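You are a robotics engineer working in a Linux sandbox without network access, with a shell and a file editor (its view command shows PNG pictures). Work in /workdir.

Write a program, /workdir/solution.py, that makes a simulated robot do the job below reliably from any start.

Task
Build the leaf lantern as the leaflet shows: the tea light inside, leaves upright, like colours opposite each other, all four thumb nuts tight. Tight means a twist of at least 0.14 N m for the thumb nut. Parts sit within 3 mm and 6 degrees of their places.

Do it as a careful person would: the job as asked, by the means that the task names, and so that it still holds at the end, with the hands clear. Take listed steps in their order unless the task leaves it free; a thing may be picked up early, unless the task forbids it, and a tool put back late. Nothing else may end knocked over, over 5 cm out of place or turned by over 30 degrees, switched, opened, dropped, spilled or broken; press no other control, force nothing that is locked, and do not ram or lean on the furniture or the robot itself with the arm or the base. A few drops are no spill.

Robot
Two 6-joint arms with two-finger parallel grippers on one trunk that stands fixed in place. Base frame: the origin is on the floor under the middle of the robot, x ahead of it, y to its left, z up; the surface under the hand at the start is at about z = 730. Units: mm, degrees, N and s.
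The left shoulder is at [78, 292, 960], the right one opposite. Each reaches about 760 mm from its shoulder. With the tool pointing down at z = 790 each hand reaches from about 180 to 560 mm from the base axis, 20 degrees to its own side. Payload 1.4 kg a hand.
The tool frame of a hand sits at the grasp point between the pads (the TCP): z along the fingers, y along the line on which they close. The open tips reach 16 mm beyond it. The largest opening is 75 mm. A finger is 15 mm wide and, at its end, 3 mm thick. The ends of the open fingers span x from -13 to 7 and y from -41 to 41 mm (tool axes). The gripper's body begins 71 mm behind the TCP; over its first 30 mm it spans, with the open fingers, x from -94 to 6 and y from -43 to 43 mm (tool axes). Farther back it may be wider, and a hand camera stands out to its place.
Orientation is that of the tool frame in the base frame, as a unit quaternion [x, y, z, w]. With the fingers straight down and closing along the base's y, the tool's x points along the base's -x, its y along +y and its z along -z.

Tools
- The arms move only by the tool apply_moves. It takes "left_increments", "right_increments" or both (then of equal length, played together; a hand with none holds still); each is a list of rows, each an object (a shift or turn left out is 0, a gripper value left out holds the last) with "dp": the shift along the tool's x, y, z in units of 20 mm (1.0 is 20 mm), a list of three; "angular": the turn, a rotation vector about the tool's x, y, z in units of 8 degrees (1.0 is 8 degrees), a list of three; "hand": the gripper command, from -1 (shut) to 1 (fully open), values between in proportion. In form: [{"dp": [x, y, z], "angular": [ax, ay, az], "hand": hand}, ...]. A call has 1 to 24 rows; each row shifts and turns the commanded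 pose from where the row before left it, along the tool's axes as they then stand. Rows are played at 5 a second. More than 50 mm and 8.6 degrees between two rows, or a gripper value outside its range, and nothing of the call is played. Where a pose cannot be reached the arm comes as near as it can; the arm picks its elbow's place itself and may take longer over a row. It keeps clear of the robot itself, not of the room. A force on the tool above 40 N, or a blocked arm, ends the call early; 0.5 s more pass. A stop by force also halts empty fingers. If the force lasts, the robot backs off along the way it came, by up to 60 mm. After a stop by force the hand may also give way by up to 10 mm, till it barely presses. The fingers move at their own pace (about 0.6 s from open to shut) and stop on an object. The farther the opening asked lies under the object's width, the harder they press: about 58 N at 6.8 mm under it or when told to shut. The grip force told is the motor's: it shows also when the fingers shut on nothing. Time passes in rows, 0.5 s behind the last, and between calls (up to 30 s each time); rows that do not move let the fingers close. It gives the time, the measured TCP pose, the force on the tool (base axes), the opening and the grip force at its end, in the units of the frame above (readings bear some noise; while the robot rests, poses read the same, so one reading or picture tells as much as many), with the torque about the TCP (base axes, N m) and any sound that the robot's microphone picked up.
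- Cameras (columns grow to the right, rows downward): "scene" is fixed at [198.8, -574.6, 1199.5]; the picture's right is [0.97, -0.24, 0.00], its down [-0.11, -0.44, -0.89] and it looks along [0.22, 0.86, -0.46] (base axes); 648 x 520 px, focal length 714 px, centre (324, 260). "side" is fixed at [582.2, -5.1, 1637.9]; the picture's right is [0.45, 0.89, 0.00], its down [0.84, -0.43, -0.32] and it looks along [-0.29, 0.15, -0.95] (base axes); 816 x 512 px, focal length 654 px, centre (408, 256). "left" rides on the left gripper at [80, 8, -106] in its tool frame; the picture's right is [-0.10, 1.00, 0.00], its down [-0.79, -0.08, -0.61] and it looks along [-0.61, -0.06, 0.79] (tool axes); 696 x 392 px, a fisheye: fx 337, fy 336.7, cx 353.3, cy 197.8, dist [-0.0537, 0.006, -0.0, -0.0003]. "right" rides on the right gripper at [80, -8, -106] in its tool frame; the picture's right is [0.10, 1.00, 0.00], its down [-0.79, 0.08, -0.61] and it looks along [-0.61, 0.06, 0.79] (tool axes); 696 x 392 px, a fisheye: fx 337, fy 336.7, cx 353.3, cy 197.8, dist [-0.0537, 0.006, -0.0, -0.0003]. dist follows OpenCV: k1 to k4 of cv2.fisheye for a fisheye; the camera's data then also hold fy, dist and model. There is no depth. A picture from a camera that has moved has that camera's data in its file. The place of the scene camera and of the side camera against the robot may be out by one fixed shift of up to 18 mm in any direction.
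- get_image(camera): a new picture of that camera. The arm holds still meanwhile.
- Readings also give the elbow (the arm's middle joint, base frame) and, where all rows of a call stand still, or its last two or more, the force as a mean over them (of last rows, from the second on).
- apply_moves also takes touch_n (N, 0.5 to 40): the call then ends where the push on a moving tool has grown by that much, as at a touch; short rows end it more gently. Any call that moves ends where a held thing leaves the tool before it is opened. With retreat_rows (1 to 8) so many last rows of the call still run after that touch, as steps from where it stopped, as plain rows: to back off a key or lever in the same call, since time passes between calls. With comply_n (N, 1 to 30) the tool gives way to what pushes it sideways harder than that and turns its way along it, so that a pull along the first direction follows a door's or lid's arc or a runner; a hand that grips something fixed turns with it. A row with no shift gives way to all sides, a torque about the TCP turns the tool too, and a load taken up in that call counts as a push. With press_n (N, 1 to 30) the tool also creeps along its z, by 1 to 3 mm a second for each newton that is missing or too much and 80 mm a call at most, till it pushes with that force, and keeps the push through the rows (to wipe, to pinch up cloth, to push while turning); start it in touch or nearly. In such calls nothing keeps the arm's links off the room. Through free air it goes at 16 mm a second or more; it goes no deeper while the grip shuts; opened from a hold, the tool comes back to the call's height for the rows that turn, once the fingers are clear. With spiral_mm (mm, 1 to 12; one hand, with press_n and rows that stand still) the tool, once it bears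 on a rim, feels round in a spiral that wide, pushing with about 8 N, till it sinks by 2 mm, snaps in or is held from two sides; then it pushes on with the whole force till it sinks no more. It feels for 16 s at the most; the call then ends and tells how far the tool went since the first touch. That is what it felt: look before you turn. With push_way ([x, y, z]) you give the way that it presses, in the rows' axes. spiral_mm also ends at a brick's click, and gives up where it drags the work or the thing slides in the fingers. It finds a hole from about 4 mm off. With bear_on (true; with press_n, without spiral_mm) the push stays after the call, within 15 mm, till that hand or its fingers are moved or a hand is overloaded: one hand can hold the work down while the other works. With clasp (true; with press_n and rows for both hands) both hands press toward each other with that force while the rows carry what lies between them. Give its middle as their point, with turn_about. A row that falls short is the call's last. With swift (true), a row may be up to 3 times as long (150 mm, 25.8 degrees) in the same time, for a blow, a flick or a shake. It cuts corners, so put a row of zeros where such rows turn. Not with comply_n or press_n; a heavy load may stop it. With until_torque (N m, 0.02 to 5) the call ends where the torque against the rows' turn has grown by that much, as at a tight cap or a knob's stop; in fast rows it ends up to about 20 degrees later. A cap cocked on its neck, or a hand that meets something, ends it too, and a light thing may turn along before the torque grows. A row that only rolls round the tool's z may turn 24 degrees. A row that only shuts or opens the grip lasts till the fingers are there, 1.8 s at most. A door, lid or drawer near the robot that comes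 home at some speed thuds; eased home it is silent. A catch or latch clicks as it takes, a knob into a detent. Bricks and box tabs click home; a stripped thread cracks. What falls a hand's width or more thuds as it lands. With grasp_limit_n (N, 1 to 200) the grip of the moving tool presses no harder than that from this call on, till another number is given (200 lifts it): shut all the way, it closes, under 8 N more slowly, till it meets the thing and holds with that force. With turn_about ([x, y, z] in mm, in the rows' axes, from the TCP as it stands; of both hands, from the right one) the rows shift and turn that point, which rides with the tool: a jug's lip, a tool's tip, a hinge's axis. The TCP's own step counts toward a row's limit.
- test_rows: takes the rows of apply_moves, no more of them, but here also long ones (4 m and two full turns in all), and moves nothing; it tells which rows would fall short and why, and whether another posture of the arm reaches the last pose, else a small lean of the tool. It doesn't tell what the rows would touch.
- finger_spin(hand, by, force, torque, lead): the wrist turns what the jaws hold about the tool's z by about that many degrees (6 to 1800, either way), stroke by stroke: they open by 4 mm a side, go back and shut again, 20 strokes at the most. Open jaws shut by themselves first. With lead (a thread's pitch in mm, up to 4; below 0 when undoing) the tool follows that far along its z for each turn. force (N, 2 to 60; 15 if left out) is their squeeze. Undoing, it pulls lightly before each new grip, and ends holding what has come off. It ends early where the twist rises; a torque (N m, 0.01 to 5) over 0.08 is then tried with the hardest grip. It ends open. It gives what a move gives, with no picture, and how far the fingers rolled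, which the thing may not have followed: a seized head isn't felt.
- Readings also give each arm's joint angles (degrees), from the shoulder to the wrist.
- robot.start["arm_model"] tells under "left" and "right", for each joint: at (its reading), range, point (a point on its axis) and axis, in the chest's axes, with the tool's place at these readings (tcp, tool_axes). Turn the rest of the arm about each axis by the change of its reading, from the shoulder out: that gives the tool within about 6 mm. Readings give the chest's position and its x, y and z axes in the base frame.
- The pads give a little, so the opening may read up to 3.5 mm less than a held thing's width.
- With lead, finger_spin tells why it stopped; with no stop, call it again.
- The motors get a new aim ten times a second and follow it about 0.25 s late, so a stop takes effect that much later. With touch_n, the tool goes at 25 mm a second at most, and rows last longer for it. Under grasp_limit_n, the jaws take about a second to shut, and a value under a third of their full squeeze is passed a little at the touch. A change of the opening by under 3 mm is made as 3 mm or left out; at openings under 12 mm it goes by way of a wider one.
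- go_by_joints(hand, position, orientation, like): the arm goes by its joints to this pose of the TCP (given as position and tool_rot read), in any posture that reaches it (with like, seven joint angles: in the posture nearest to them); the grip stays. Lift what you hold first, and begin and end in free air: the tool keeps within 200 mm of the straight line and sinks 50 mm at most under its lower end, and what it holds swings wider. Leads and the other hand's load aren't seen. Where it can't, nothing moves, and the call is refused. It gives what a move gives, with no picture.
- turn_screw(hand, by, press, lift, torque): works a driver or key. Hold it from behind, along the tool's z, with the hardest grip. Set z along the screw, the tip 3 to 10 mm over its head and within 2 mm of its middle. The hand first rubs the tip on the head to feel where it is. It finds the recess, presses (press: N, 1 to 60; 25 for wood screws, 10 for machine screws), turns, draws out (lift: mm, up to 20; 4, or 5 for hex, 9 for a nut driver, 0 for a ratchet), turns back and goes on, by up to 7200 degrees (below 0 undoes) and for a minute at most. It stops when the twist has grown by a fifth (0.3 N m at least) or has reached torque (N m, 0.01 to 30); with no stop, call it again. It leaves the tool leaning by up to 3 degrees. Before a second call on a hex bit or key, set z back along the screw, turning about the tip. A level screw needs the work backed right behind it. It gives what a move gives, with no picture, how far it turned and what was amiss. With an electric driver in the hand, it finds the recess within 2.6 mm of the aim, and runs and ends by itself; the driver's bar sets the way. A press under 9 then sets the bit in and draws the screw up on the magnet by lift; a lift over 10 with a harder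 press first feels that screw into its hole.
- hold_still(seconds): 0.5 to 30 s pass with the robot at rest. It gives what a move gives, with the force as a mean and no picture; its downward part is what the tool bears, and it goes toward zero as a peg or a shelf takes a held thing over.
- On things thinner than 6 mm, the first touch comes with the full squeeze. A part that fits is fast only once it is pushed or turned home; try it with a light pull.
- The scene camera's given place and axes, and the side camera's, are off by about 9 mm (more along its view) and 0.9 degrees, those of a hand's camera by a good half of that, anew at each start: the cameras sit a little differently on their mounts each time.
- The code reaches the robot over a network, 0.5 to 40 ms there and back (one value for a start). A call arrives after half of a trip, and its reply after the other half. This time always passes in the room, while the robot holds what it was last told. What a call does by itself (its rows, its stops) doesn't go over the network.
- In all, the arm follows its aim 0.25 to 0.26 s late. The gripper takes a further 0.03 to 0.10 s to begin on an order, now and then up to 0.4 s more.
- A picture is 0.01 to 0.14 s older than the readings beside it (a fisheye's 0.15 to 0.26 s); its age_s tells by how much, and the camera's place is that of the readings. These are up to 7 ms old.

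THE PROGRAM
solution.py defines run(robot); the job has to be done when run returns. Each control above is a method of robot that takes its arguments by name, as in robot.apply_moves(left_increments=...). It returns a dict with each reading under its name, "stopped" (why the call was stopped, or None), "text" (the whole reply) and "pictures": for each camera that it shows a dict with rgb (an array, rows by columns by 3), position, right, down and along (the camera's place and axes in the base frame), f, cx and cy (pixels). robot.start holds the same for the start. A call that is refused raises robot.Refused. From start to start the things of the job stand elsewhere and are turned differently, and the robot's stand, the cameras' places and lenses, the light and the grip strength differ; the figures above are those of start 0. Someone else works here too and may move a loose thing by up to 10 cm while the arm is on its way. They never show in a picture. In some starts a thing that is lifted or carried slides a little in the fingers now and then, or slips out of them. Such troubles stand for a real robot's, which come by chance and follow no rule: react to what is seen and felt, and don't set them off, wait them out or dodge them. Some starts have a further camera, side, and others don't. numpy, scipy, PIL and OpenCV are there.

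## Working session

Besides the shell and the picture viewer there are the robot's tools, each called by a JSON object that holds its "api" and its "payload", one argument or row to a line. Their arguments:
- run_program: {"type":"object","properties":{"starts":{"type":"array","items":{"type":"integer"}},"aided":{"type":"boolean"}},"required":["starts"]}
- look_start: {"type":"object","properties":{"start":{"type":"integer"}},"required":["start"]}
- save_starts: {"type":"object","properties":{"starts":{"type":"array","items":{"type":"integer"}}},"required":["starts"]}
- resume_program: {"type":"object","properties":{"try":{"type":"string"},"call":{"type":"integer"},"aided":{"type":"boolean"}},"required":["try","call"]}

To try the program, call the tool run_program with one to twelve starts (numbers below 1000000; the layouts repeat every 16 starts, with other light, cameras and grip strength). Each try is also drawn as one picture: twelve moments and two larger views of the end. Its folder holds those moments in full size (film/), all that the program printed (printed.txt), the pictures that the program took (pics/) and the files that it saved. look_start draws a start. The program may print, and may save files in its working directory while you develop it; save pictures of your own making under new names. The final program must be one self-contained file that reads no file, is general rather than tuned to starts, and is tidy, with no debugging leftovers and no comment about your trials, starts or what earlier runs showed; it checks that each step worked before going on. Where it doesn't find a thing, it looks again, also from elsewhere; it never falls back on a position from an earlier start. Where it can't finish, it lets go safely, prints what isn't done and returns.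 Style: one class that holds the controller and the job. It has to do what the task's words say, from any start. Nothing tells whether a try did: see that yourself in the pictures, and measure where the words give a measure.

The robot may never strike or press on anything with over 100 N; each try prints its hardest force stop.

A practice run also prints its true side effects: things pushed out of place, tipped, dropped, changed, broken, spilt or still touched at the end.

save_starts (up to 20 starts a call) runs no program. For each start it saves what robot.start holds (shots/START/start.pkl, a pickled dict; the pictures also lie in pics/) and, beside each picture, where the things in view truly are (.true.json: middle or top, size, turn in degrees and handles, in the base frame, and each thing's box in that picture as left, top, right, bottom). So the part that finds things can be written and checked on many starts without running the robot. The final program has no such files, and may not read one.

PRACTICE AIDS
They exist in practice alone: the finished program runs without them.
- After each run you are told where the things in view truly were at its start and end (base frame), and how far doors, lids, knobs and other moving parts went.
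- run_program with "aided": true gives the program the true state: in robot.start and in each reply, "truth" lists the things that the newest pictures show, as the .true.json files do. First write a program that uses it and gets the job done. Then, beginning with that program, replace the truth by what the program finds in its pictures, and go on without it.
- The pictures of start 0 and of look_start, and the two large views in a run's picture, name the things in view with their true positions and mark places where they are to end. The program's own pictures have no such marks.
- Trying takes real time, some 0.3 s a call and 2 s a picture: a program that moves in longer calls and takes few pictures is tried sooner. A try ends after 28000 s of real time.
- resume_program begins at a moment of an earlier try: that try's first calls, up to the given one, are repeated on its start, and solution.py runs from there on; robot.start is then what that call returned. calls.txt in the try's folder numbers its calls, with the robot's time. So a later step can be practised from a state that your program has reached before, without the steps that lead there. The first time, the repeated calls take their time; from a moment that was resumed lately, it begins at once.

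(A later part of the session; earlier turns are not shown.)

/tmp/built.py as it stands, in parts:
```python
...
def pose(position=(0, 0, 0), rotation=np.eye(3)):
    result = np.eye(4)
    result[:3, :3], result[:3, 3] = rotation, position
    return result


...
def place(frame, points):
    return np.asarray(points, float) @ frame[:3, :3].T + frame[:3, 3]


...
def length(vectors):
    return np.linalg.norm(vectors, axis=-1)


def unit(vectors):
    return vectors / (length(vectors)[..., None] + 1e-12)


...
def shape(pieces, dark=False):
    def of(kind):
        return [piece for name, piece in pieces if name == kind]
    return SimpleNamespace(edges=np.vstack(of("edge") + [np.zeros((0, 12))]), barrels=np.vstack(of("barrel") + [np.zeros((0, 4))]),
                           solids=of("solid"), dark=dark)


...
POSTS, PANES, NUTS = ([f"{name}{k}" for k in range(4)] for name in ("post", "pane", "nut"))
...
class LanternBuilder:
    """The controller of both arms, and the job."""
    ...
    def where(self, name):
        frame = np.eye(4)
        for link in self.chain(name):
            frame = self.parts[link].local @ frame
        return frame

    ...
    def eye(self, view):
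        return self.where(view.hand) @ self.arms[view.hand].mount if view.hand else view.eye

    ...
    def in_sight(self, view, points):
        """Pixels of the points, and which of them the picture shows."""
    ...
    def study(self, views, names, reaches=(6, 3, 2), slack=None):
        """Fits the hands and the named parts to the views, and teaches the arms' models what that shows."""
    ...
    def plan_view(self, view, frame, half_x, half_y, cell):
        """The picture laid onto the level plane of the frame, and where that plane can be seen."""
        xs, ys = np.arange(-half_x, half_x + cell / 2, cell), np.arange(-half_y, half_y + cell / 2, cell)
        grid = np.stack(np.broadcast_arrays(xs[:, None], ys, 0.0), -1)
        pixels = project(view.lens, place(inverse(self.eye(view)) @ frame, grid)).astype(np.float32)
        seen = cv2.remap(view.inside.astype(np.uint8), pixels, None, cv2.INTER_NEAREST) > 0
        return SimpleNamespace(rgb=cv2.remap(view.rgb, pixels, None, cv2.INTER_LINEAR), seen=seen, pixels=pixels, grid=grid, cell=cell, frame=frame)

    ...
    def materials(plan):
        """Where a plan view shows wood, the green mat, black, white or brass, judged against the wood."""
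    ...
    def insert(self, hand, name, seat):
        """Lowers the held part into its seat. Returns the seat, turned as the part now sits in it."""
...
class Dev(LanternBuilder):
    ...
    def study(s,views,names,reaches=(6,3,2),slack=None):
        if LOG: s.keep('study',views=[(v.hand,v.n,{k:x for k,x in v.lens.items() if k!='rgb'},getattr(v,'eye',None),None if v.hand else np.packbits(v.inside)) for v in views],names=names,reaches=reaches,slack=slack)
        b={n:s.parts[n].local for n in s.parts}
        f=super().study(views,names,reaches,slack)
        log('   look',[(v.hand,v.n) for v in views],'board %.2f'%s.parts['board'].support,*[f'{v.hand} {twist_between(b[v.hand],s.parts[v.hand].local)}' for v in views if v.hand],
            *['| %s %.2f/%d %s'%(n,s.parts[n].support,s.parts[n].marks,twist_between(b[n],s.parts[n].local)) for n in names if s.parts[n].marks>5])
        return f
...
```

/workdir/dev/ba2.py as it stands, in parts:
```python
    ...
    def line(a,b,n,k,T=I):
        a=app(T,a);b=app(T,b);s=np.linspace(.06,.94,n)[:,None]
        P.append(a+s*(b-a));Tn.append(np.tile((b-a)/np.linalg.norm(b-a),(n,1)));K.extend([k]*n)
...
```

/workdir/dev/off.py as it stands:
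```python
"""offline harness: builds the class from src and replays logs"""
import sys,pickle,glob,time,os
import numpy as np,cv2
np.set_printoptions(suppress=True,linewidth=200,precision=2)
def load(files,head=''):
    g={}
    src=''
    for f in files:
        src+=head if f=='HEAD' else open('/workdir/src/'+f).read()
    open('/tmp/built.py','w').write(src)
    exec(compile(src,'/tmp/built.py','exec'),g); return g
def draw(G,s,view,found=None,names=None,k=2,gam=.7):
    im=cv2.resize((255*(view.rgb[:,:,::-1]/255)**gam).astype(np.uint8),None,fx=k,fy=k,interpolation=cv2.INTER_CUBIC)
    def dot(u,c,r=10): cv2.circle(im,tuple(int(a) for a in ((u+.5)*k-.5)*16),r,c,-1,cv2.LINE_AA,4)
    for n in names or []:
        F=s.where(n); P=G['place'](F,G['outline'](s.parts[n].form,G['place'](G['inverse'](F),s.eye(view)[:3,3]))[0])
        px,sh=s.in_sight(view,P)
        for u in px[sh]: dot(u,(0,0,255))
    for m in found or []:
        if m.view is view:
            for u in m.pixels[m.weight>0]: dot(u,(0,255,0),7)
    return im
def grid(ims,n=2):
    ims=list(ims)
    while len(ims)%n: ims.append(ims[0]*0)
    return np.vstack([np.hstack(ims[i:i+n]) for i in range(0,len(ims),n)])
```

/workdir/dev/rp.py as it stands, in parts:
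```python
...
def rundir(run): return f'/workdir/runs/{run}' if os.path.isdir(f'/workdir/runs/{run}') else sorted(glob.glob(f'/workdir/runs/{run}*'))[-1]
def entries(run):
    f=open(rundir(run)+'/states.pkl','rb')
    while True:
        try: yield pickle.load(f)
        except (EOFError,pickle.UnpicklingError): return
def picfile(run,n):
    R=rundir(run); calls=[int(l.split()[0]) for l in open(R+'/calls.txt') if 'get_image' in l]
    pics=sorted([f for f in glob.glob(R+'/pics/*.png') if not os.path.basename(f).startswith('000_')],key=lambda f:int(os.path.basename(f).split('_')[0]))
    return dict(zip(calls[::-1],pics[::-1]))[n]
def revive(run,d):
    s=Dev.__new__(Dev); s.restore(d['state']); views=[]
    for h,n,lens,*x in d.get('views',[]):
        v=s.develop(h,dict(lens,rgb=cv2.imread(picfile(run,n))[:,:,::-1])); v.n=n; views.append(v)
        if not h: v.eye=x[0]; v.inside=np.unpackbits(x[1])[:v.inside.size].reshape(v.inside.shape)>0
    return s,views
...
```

```bash
cd /workdir/dev; grep -E "look" ../runs/021_start38/log.txt | awk '{print $3}' | tr -d ')],' | awk '$1>245' | head -8 | tr '\n' ' '; python - <<'E'
from rp import *
ims=[]
for run,ns in (('021_start38',[250,252,254]),('021_start14',[94,96,98])):
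    R=rundir(run); calls=[int(l.split()[0]) for l in open(R+'/calls.txt') if 'get_image' in l]
    ns=[c for c in calls if c>ns[0]-3][:3]; print(ns)
    ims+=[cv2.imread(picfile(run,n)) for n in ns]
cv2.imwrite('../v/a.png',grid(ims,2))
E
```

```text
right right left left right right right 248 [248, 250, 252]
[94, 96, 99]
```

View /workdir/v/a.png

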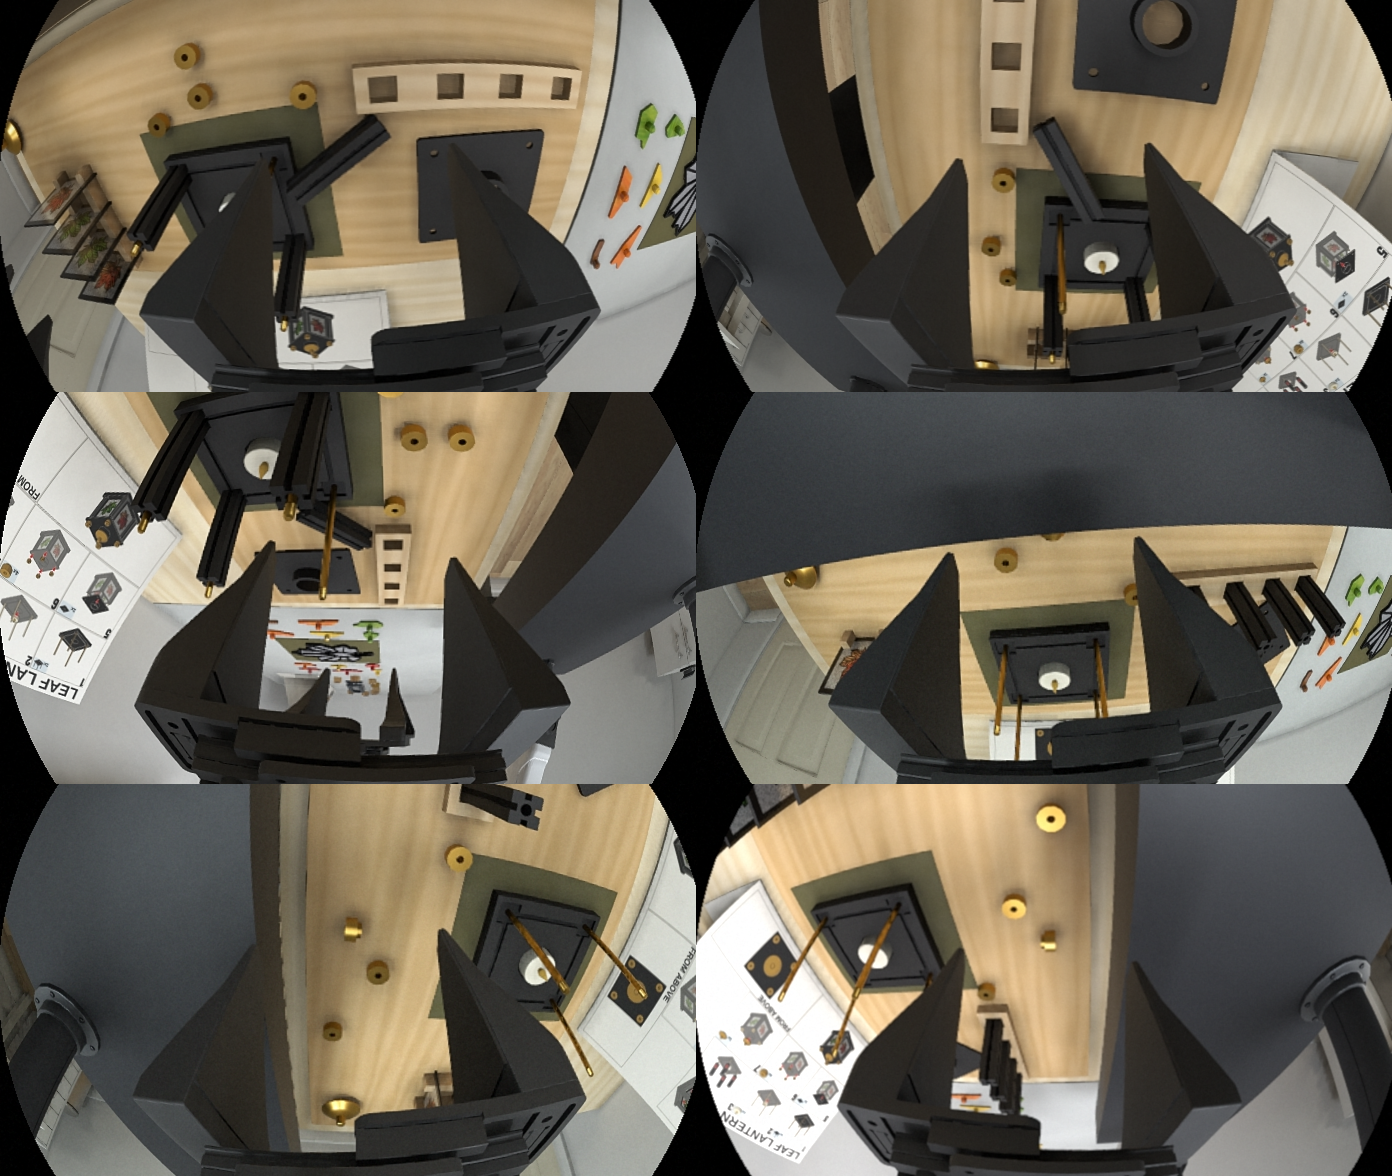

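```bash
cd /workdir/dev; cat > mat.py <<'E'
from rp import *
ims=[]
for run,ns in (('021_start38',[248,252]),('021_start14',[96,99]),('021_start12',[210]),('021_start4',[12])):
    R=rundir(run); calls=[int(l.split()[0]) for l in open(R+'/calls.txt') if 'get_image' in l]
    for n in ns:
        n=min(c for c in calls if c>=n); rgb=cv2.imread(picfile(run,n))[:,:,::-1].astype(np.float32)
        rgb=cv2.GaussianBlur(rgb,(0,0),0.8)
        k=LanternBuilder.materials(SimpleNamespace(rgb=rgb,seen=np.ones(rgb.shape[:2],bool)))
        o=rgb[:,:,::-1]*0.45+40
        for name,c in (('black',(255,0,0)),('brass',(0,0,255)),('white',(255,255,255)),('mat',(0,160,0))): o[k[name]>0]=0.5*o[k[name]>0]+0.5*np.array(c)
        ims.append(o.astype(np.uint8))
cv2.imwrite('../v/a.png',grid(ims,2))
E
python mat.py
```

```text
(no output)
```

View /workdir/v/a.png

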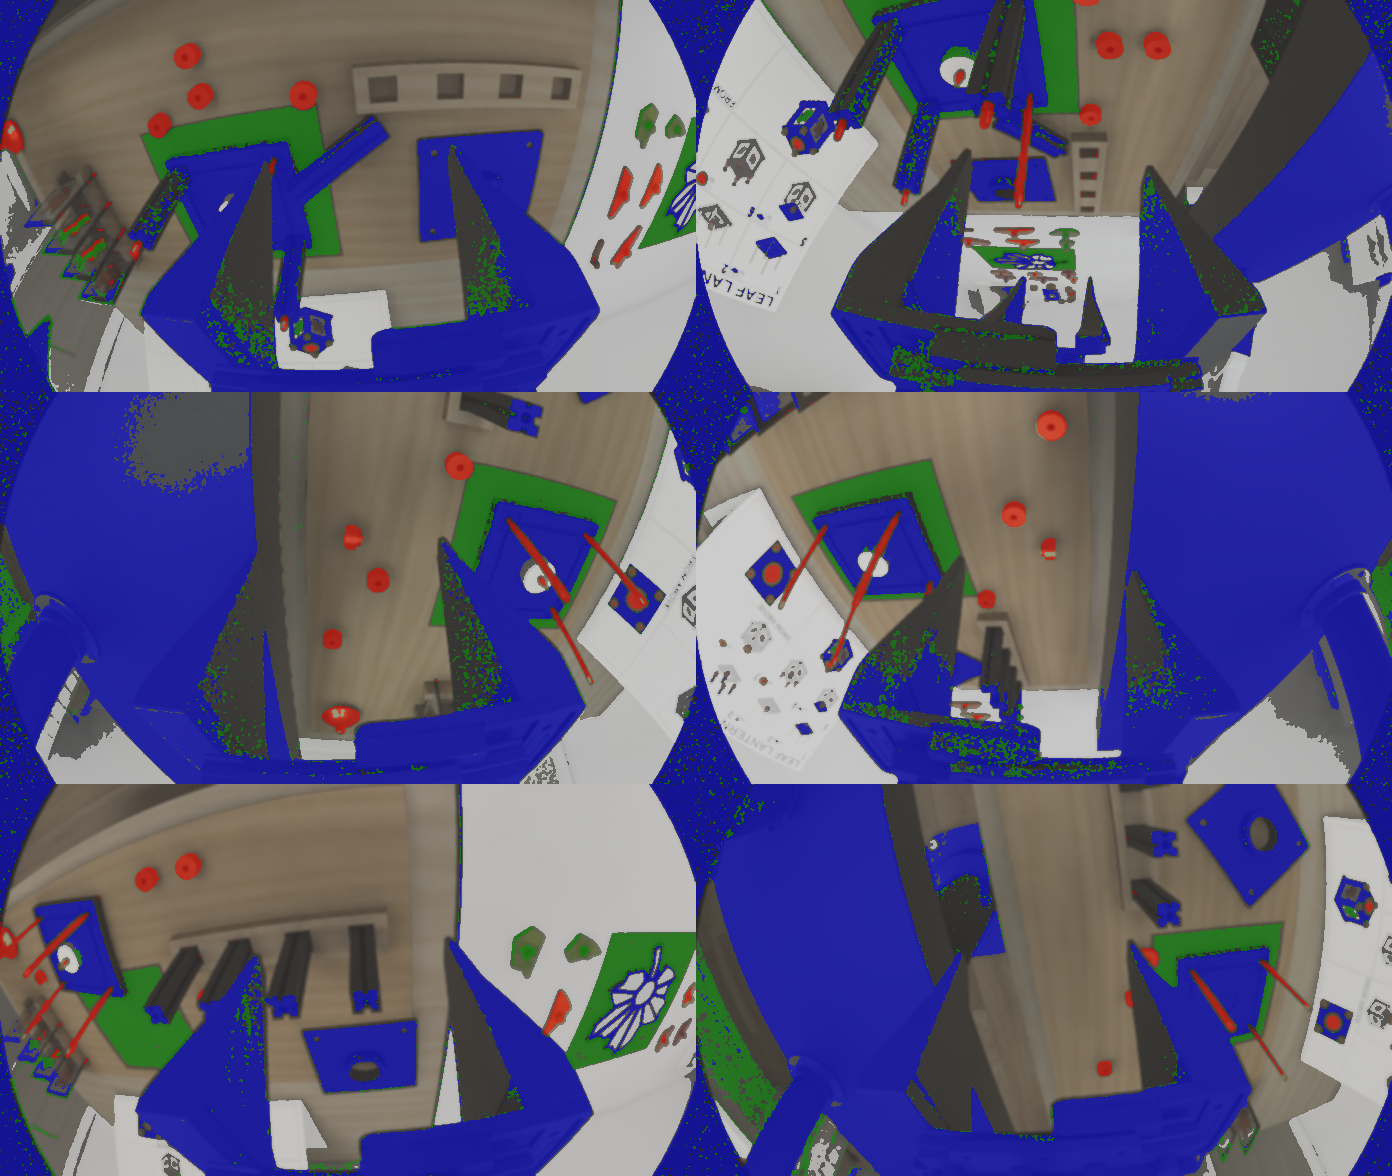

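```bash
cd /workdir; for f in runs/0*/log.txt; do grep -H "TROUBLE" $f | grep -E "not where" | head -2; done | cut -c1-120; grep -c . /dev/null; for r in 021_start4 021_start17 021_start19 021_start21 021_start32; do echo $r; cut -c1-420 runs/$r/printed.txt; done
```

```text
runs/020_start1/log.txt:!! TROUBLE 132 the tea light is not where it was
runs/021_start14/log.txt:!! TROUBLE 68 the thumb nut is not where it was
runs/021_start14/log.txt:!! TROUBLE 650 the thumb nut is not where it was
runs/021_start19/log.txt:!! TROUBLE 669 the thumb nut is not where it was
runs/021_start21/log.txt:!! TROUBLE 500 the pane is not where it was
runs/021_start38/log.txt:!! TROUBLE 36 the tea light is not where it was
0
021_start4
survey 54; light 85; clear 85; bring 85; light 85; post0 136; post3 181; post2 226; post1 282; pane3 323; pane2 367; [!382 the right hand is held up by something] pane1 412; pane0 452; roof 480; [!647 the right hand did not get there: out of reach] faste 666; faste 839; [!1032 the left hand did not get there: out of reach] [!1033 no hand can turn the thumb nut there] [!1033 no hand can turn the thumb nut there] [!103
stand 1036; 1743 s real, 123 cpu
021_start17
survey 32; light 76; clear 138; bring 159; light 159; post0 204; post3 247; post2 287; post1 332; pane0 371; pane1 410; pane2 451; pane3 494; roof 524; faste 665; faste 804; faste 953; faste 1088; faste 1108; faste 1120; faste 1136; faste 1149; bring 1176; dome 1218; The lantern is built.
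stand 1220; 2242 s real, 121 cpu
021_start19
survey 32; [!34 the right hand did not get there: out of reach] light 60; clear 79; bring 97; light 97; post3 147; post2 201; post1 260; post0 301; pane0 349; pane1 388; pane2 427; [!444 the right hand is held up by something] pane3 477; roof 512; faste 666; [!669 the thumb nut is not where it was] faste 817; faste 973; [!1100 the right hand is held up by something] faste 1113; faste 1126; faste 1140; faste 1151; fas
stand 1226; 2259 s real, 140 cpu
021_start21
survey 32; clear 119; bring 139; light 181; post2 229; post3 281; post1 329; post0 372; pane0 416; pane1 459; pane2 497; [!500 the pane is not where it was] [!554 the pane is nowhere to be seen] [!608 the pane is nowhere to be seen] [!662 the pane is nowhere to be seen] [!716 the pane is nowhere to be seen] [!770 the pane is nowhere to be seen] [!824 the pane is nowhere to be seen] [!878 the pane is nowhere to be see
stand 880; 1182 s real, 109 cpu
021_start32
survey 32; clear 73; bring 90; light 133; post0 188; post3 233; post1 278; post2 316; pane0 361; pane1 400; pane2 445; pane3 491; roof 532; faste 701; faste 847; faste 995; [!1018 the left hand is held up by something] [!1043 the left hand is held up by something] [!1054 the left hand is held up by something] [!1074 the left hand is held up by something] [!1086 the left hand is held up by something] [!1101 the left h
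stand 1178; 2082 s real, 130 cpu
```

```bash
cd /workdir/dev; cat off.py | head -40; sed -n 1,60p dry.py; python - <<'E'
import json,glob
f=sorted(glob.glob('/workdir/shots/0/pics/*side*.true.json')+glob.glob('/workdir/shots/0/*side*.true.json'))[0]
d=json.load(open(f)); print(str(d)[:900])
E
```

```text
"""offline harness: builds the class from src and replays logs"""
import sys,pickle,glob,time,os
import numpy as np,cv2
np.set_printoptions(suppress=True,linewidth=200,precision=2)
def load(files,head=''):
    g={}
    src=''
    for f in files:
        src+=head if f=='HEAD' else open('/workdir/src/'+f).read()
    open('/tmp/built.py','w').write(src)
    exec(compile(src,'/tmp/built.py','exec'),g); return g
def draw(G,s,view,found=None,names=None,k=2,gam=.7):
    im=cv2.resize((255*(view.rgb[:,:,::-1]/255)**gam).astype(np.uint8),None,fx=k,fy=k,interpolation=cv2.INTER_CUBIC)
    def dot(u,c,r=10): cv2.circle(im,tuple(int(a) for a in ((u+.5)*k-.5)*16),r,c,-1,cv2.LINE_AA,4)
    for n in names or []:
        F=s.where(n); P=G['place'](F,G['outline'](s.parts[n].form,G['place'](G['inverse'](F),s.eye(view)[:3,3]))[0])
        px,sh=s.in_sight(view,P)
        for u in px[sh]: dot(u,(0,0,255))
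    for m in found or []:
        if m.view is view:
            for u in m.pixels[m.weight>0]: dot(u,(0,255,0),7)
    return im
def grid(ims,n=2):
    ims=list(ims)
    while len(ims)%n: ims.append(ims[0]*0)
    return np.vstack([np.hstack(ims[i:i+n]) for i in range(0,len(ims),n)])
"""kinematic dry run of the planners: dry.py layout..."""
from rp import *
import json
class Fake:
    def __init__(s,start): s.start=start; s.n=0
def truth_of(L):
    T={}
    for f in glob.glob(f'/workdir/shots/{L}/pics/*.true.json'):
        d=json.load(open(f))
        for t in (d if isinstance(d,list) else d['things']): T[(t['name'],tuple(t['centre']))]=t
    return list(T.values())
class Dry(Dev):
    def keep(s,*a,**k): pass
    def mark(s,t=''): pass
    def survey(s): pass
    def run_rows(s,hand,aims,opening=None,**k):
        A=s.arms[hand]; r=dict(s.reply)
        for a in aims:
            m=joints_of(hand,a)[1]
            if m<0: print('   REACH',hand,'%.0f'%m,brief(a))
        if aims: A.aim=aims[-1]; r[hand+'_position']=A.aim[:3,3]; r[hand+'_tool_rot']=Rotation.from_matrix(A.aim[:3,:3]).as_quat()
        if opening is not None: r[hand+'_grip_width']=opening
        r[hand+'_torque']=[0,0,.3 if 'swing' in k and k['swing']==12.4 and len(aims)<4 else 0]
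        s.note(r)
    def close_on(s,hand,name,*a): s.set_opening(hand,s.parts[name].kind.width)
    def watch(s,hand,name,*a,**k):
        if name in NUTS and s.parts[name].parent=='base': s.parts[name].local=pose([*s.parts[name].local[:2,3],NUT_DOWN])
        return True
    def pick(s,hand,name,grip):
        s.out.append(f"{name}:{hand[0]}{lean_of(grip@np.diag([-1,1,-1,1])):.0f}"+(f"r{np.degrees(grip[2,1]):.0f}" if abs(grip[2,1])>.01 else '')); super().pick(hand,name,grip)
    def set_aside(s,*a): s.out.append('ASIDE'); super().set_aside(*a)
    def lookout(s,*a):
        r=super().lookout(*a)
        if r is None: s.out.append('(blind)')
        return r
    def plan_strokes(s,n):
        r=super().plan_strokes(n); s.out.append(f"[{r.hand[0]}{r.first-r.last:.0f} "+('NOPIN' if r.pin is None else f"pin{lean_of(r.pin@np.diag([-1,1,-1,1])):.0f}")+f" c{r.cost:.0f}]"); return r
    def stroke(s,plan,*a):
        super().stroke(plan,*a); return .3*(s.turned[plan.name]>1)
    def take_nut(s,plan,look): s.go(plan.hand,s.on_nut(plan,plan.first))
    def drag_base(s,site): s.out.append('drag'); super().drag_base(site)
    def choose_site(s):
        r=super().choose_site(); s.out.append(f"site{place(inverse(s.where('platform')),r[:3,3])[:2].round()} board{r[:2,3].round()}"); return r
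    def attempt(s,step,*a):
        try: return step(*a)
        except s.Trouble as e: s.out.append('TROUBLE '+str(e)); raise
def make(L):
    st=pickle.load(open(f'/workdir/shots/{L}/start.pkl','rb')); s=Dry(Fake(st)); s.out=[]; tr=truth_of(L)
    o=np.array([*{0:(350,122),7:(350,122),1:(450,-28),2:(450,-28),3:(400,22),4:(400,-28),13:(400,-28),5:(500,22),6:(350,-28),8:(450,22),9:(400,72),10:(450,122),11:(500,-78),12:(500,-28),15:(500,-28),14:(350,22)}[int(L)%16],739.])
    for h in HANDS:
        s.arms[h].mount=inverse(s.reading(h))@camera_pose(st['pictures'][h]); s.run_rows(h,[mirrored(h,*REST)],75)
    s.lay_out(pose(o)); k=0; s.red={'pane0','pane3'}
    for t in tr:
        p=np.r_[(t['centre']-o)[:2],0]; n={'battery tea light':'light','lantern dome':'dome','lantern roof':'roof','thumb nut':f'nut{k}'}.get(t['name'])
        k+=t['name']=='thumb nut'
        if n: s.parts[n]=s.missing.pop(n); s.parts[n].local=upright(p,t['yaw']); s.parts[n].slack=FLAT
    for n in list(s.missing):
        s.out.append('guess '+n); s.parts[n]=s.missing.pop(n); s.parts[n].local=upright([-110,-130+40*len(s.missing),0]); s.parts[n].slack=FLAT
    return s,o
if __name__=='__main__':
{'time_s': 0.0, 'things': [{'name': 'battery tea light', 'centre': [293.0, -74.0, 755.0], 'size': [37.0, 37.0, 33.0], 'yaw': 100.0, 'tilt': 0, 'foot_top_z': [739.0, 772.0], 'box': [259, 284, 288, 312]}, {'name': 'grooved post', 'centre': [300.0, 437.0, 789.0], 'size': [20.0, 20.0, 100.0], 'yaw': -90.0, 'tilt': 0, 'foot_top_z': [739.0, 839.0], 'box': [580, 114, 616, 161]}, {'name': 'lantern pane', 'centre': [343.0, -113.0, 788.0], 'size': [86.0, 3.0, 98.0], 'yaw': -90.0, 'tilt': 2, 'foot_top_z': [739.0, 837.0], 'box': [213, 311, 292, 360]}, {'name': 'grooved post', 'centre': [300.0, 382.0, 789.0], 'size': [20.0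, 20.0, 100.0], 'yaw': -90.0, 'tilt': 0, 'foot_top_z': [739.0, 839.0], 'box': [548, 130, 582, 176]}, {'name': 'lantern pane', 'centre': [433.0, -113.0, 788.0], 'size': [86.0, 3.0, 98.0], 'yaw': -90.0, 'tilt': 2, 'foot_top_z': [739.0, 837.0], 'box': [241, 376, 319, 420]}, {'name': 'g
```

```bash
cd /workdir/dev; cat > meas.py <<'E'
from rp import *
run='021_start17'; out=[]
want={}
for d in entries(run):
    if d['tag']=='study' and d['views'] and d['views'][0][0]:
        n=d['views'][0][1]
        if 334<n<500:
            for k in PANES:
                if d['state']['parts'][k]['parent']=='base' : want.setdefault(k,[]).append(d)
for k in PANES:
    best=(0,)
    for d in want[k][:6]:
        s,views=revive(run,d)
        for v in views:
            F=s.where(k); e=s.eye(v)[:3,3]-place(F,[0,0,50]); q=abs(unit(e)@F[:3,1])/length(e)*s.in_sight(v,place(F,[[x,2*np.sign(e@F[:3,1]),z] for x in(-30,0,30) for z in(20,50,80)]))[1].mean()
            if q>best[0]: best=(q,d,v.n)
    s,views=revive(run,best[1]); s.study(views,best[1]['names']); v=[v for v in views if v.n==best[2]][0]
    p=s.plan_view(v,s.where(k)@pose([0,0,49],np.array([[0,1,0],[0,0,-1],[-1,0,0.]])),55,50,.33)
    im=(255*(p.rgb[:,:,::-1]/255)**.7).astype(np.uint8).copy()
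    for x in range(-40,41,10): cv2.line(im,(int((x+50)/.33),0),(int((x+50)/.33),12),(0,0,255))
    for z in range(0,101,10): cv2.line(im,(0,int((55+49-z)/.33)),(12,int((55+49-z)/.33)),(0,0,255))
    out.append(im)
cv2.imwrite('../v/a.png',np.hstack(out))
E
python meas.py; python rp.py 021_start14 ../v/b.png 96,6,base,0,x >/dev/null 2>&1; python - <<'E'
import sys; sys.path.insert(0,'/workdir/dev')
from rp import *
a=cv2.imread('/workdir/v/a.png'); ims=[]
for n,c in((96,(352,146)),(99,(352,157))):
    im=cv2.imread(picfile('021_start14',n)); ims.append(cv2.resize(cv2.getRectSubPix(im,(60,40),c),(a.shape[1]//2,a.shape[1]//3),interpolation=cv2.INTER_CUBIC))
cv2.imwrite('/workdir/v/a.png',np.vstack([a,np.hstack(ims)]))
E
```

```text
(no output)
```

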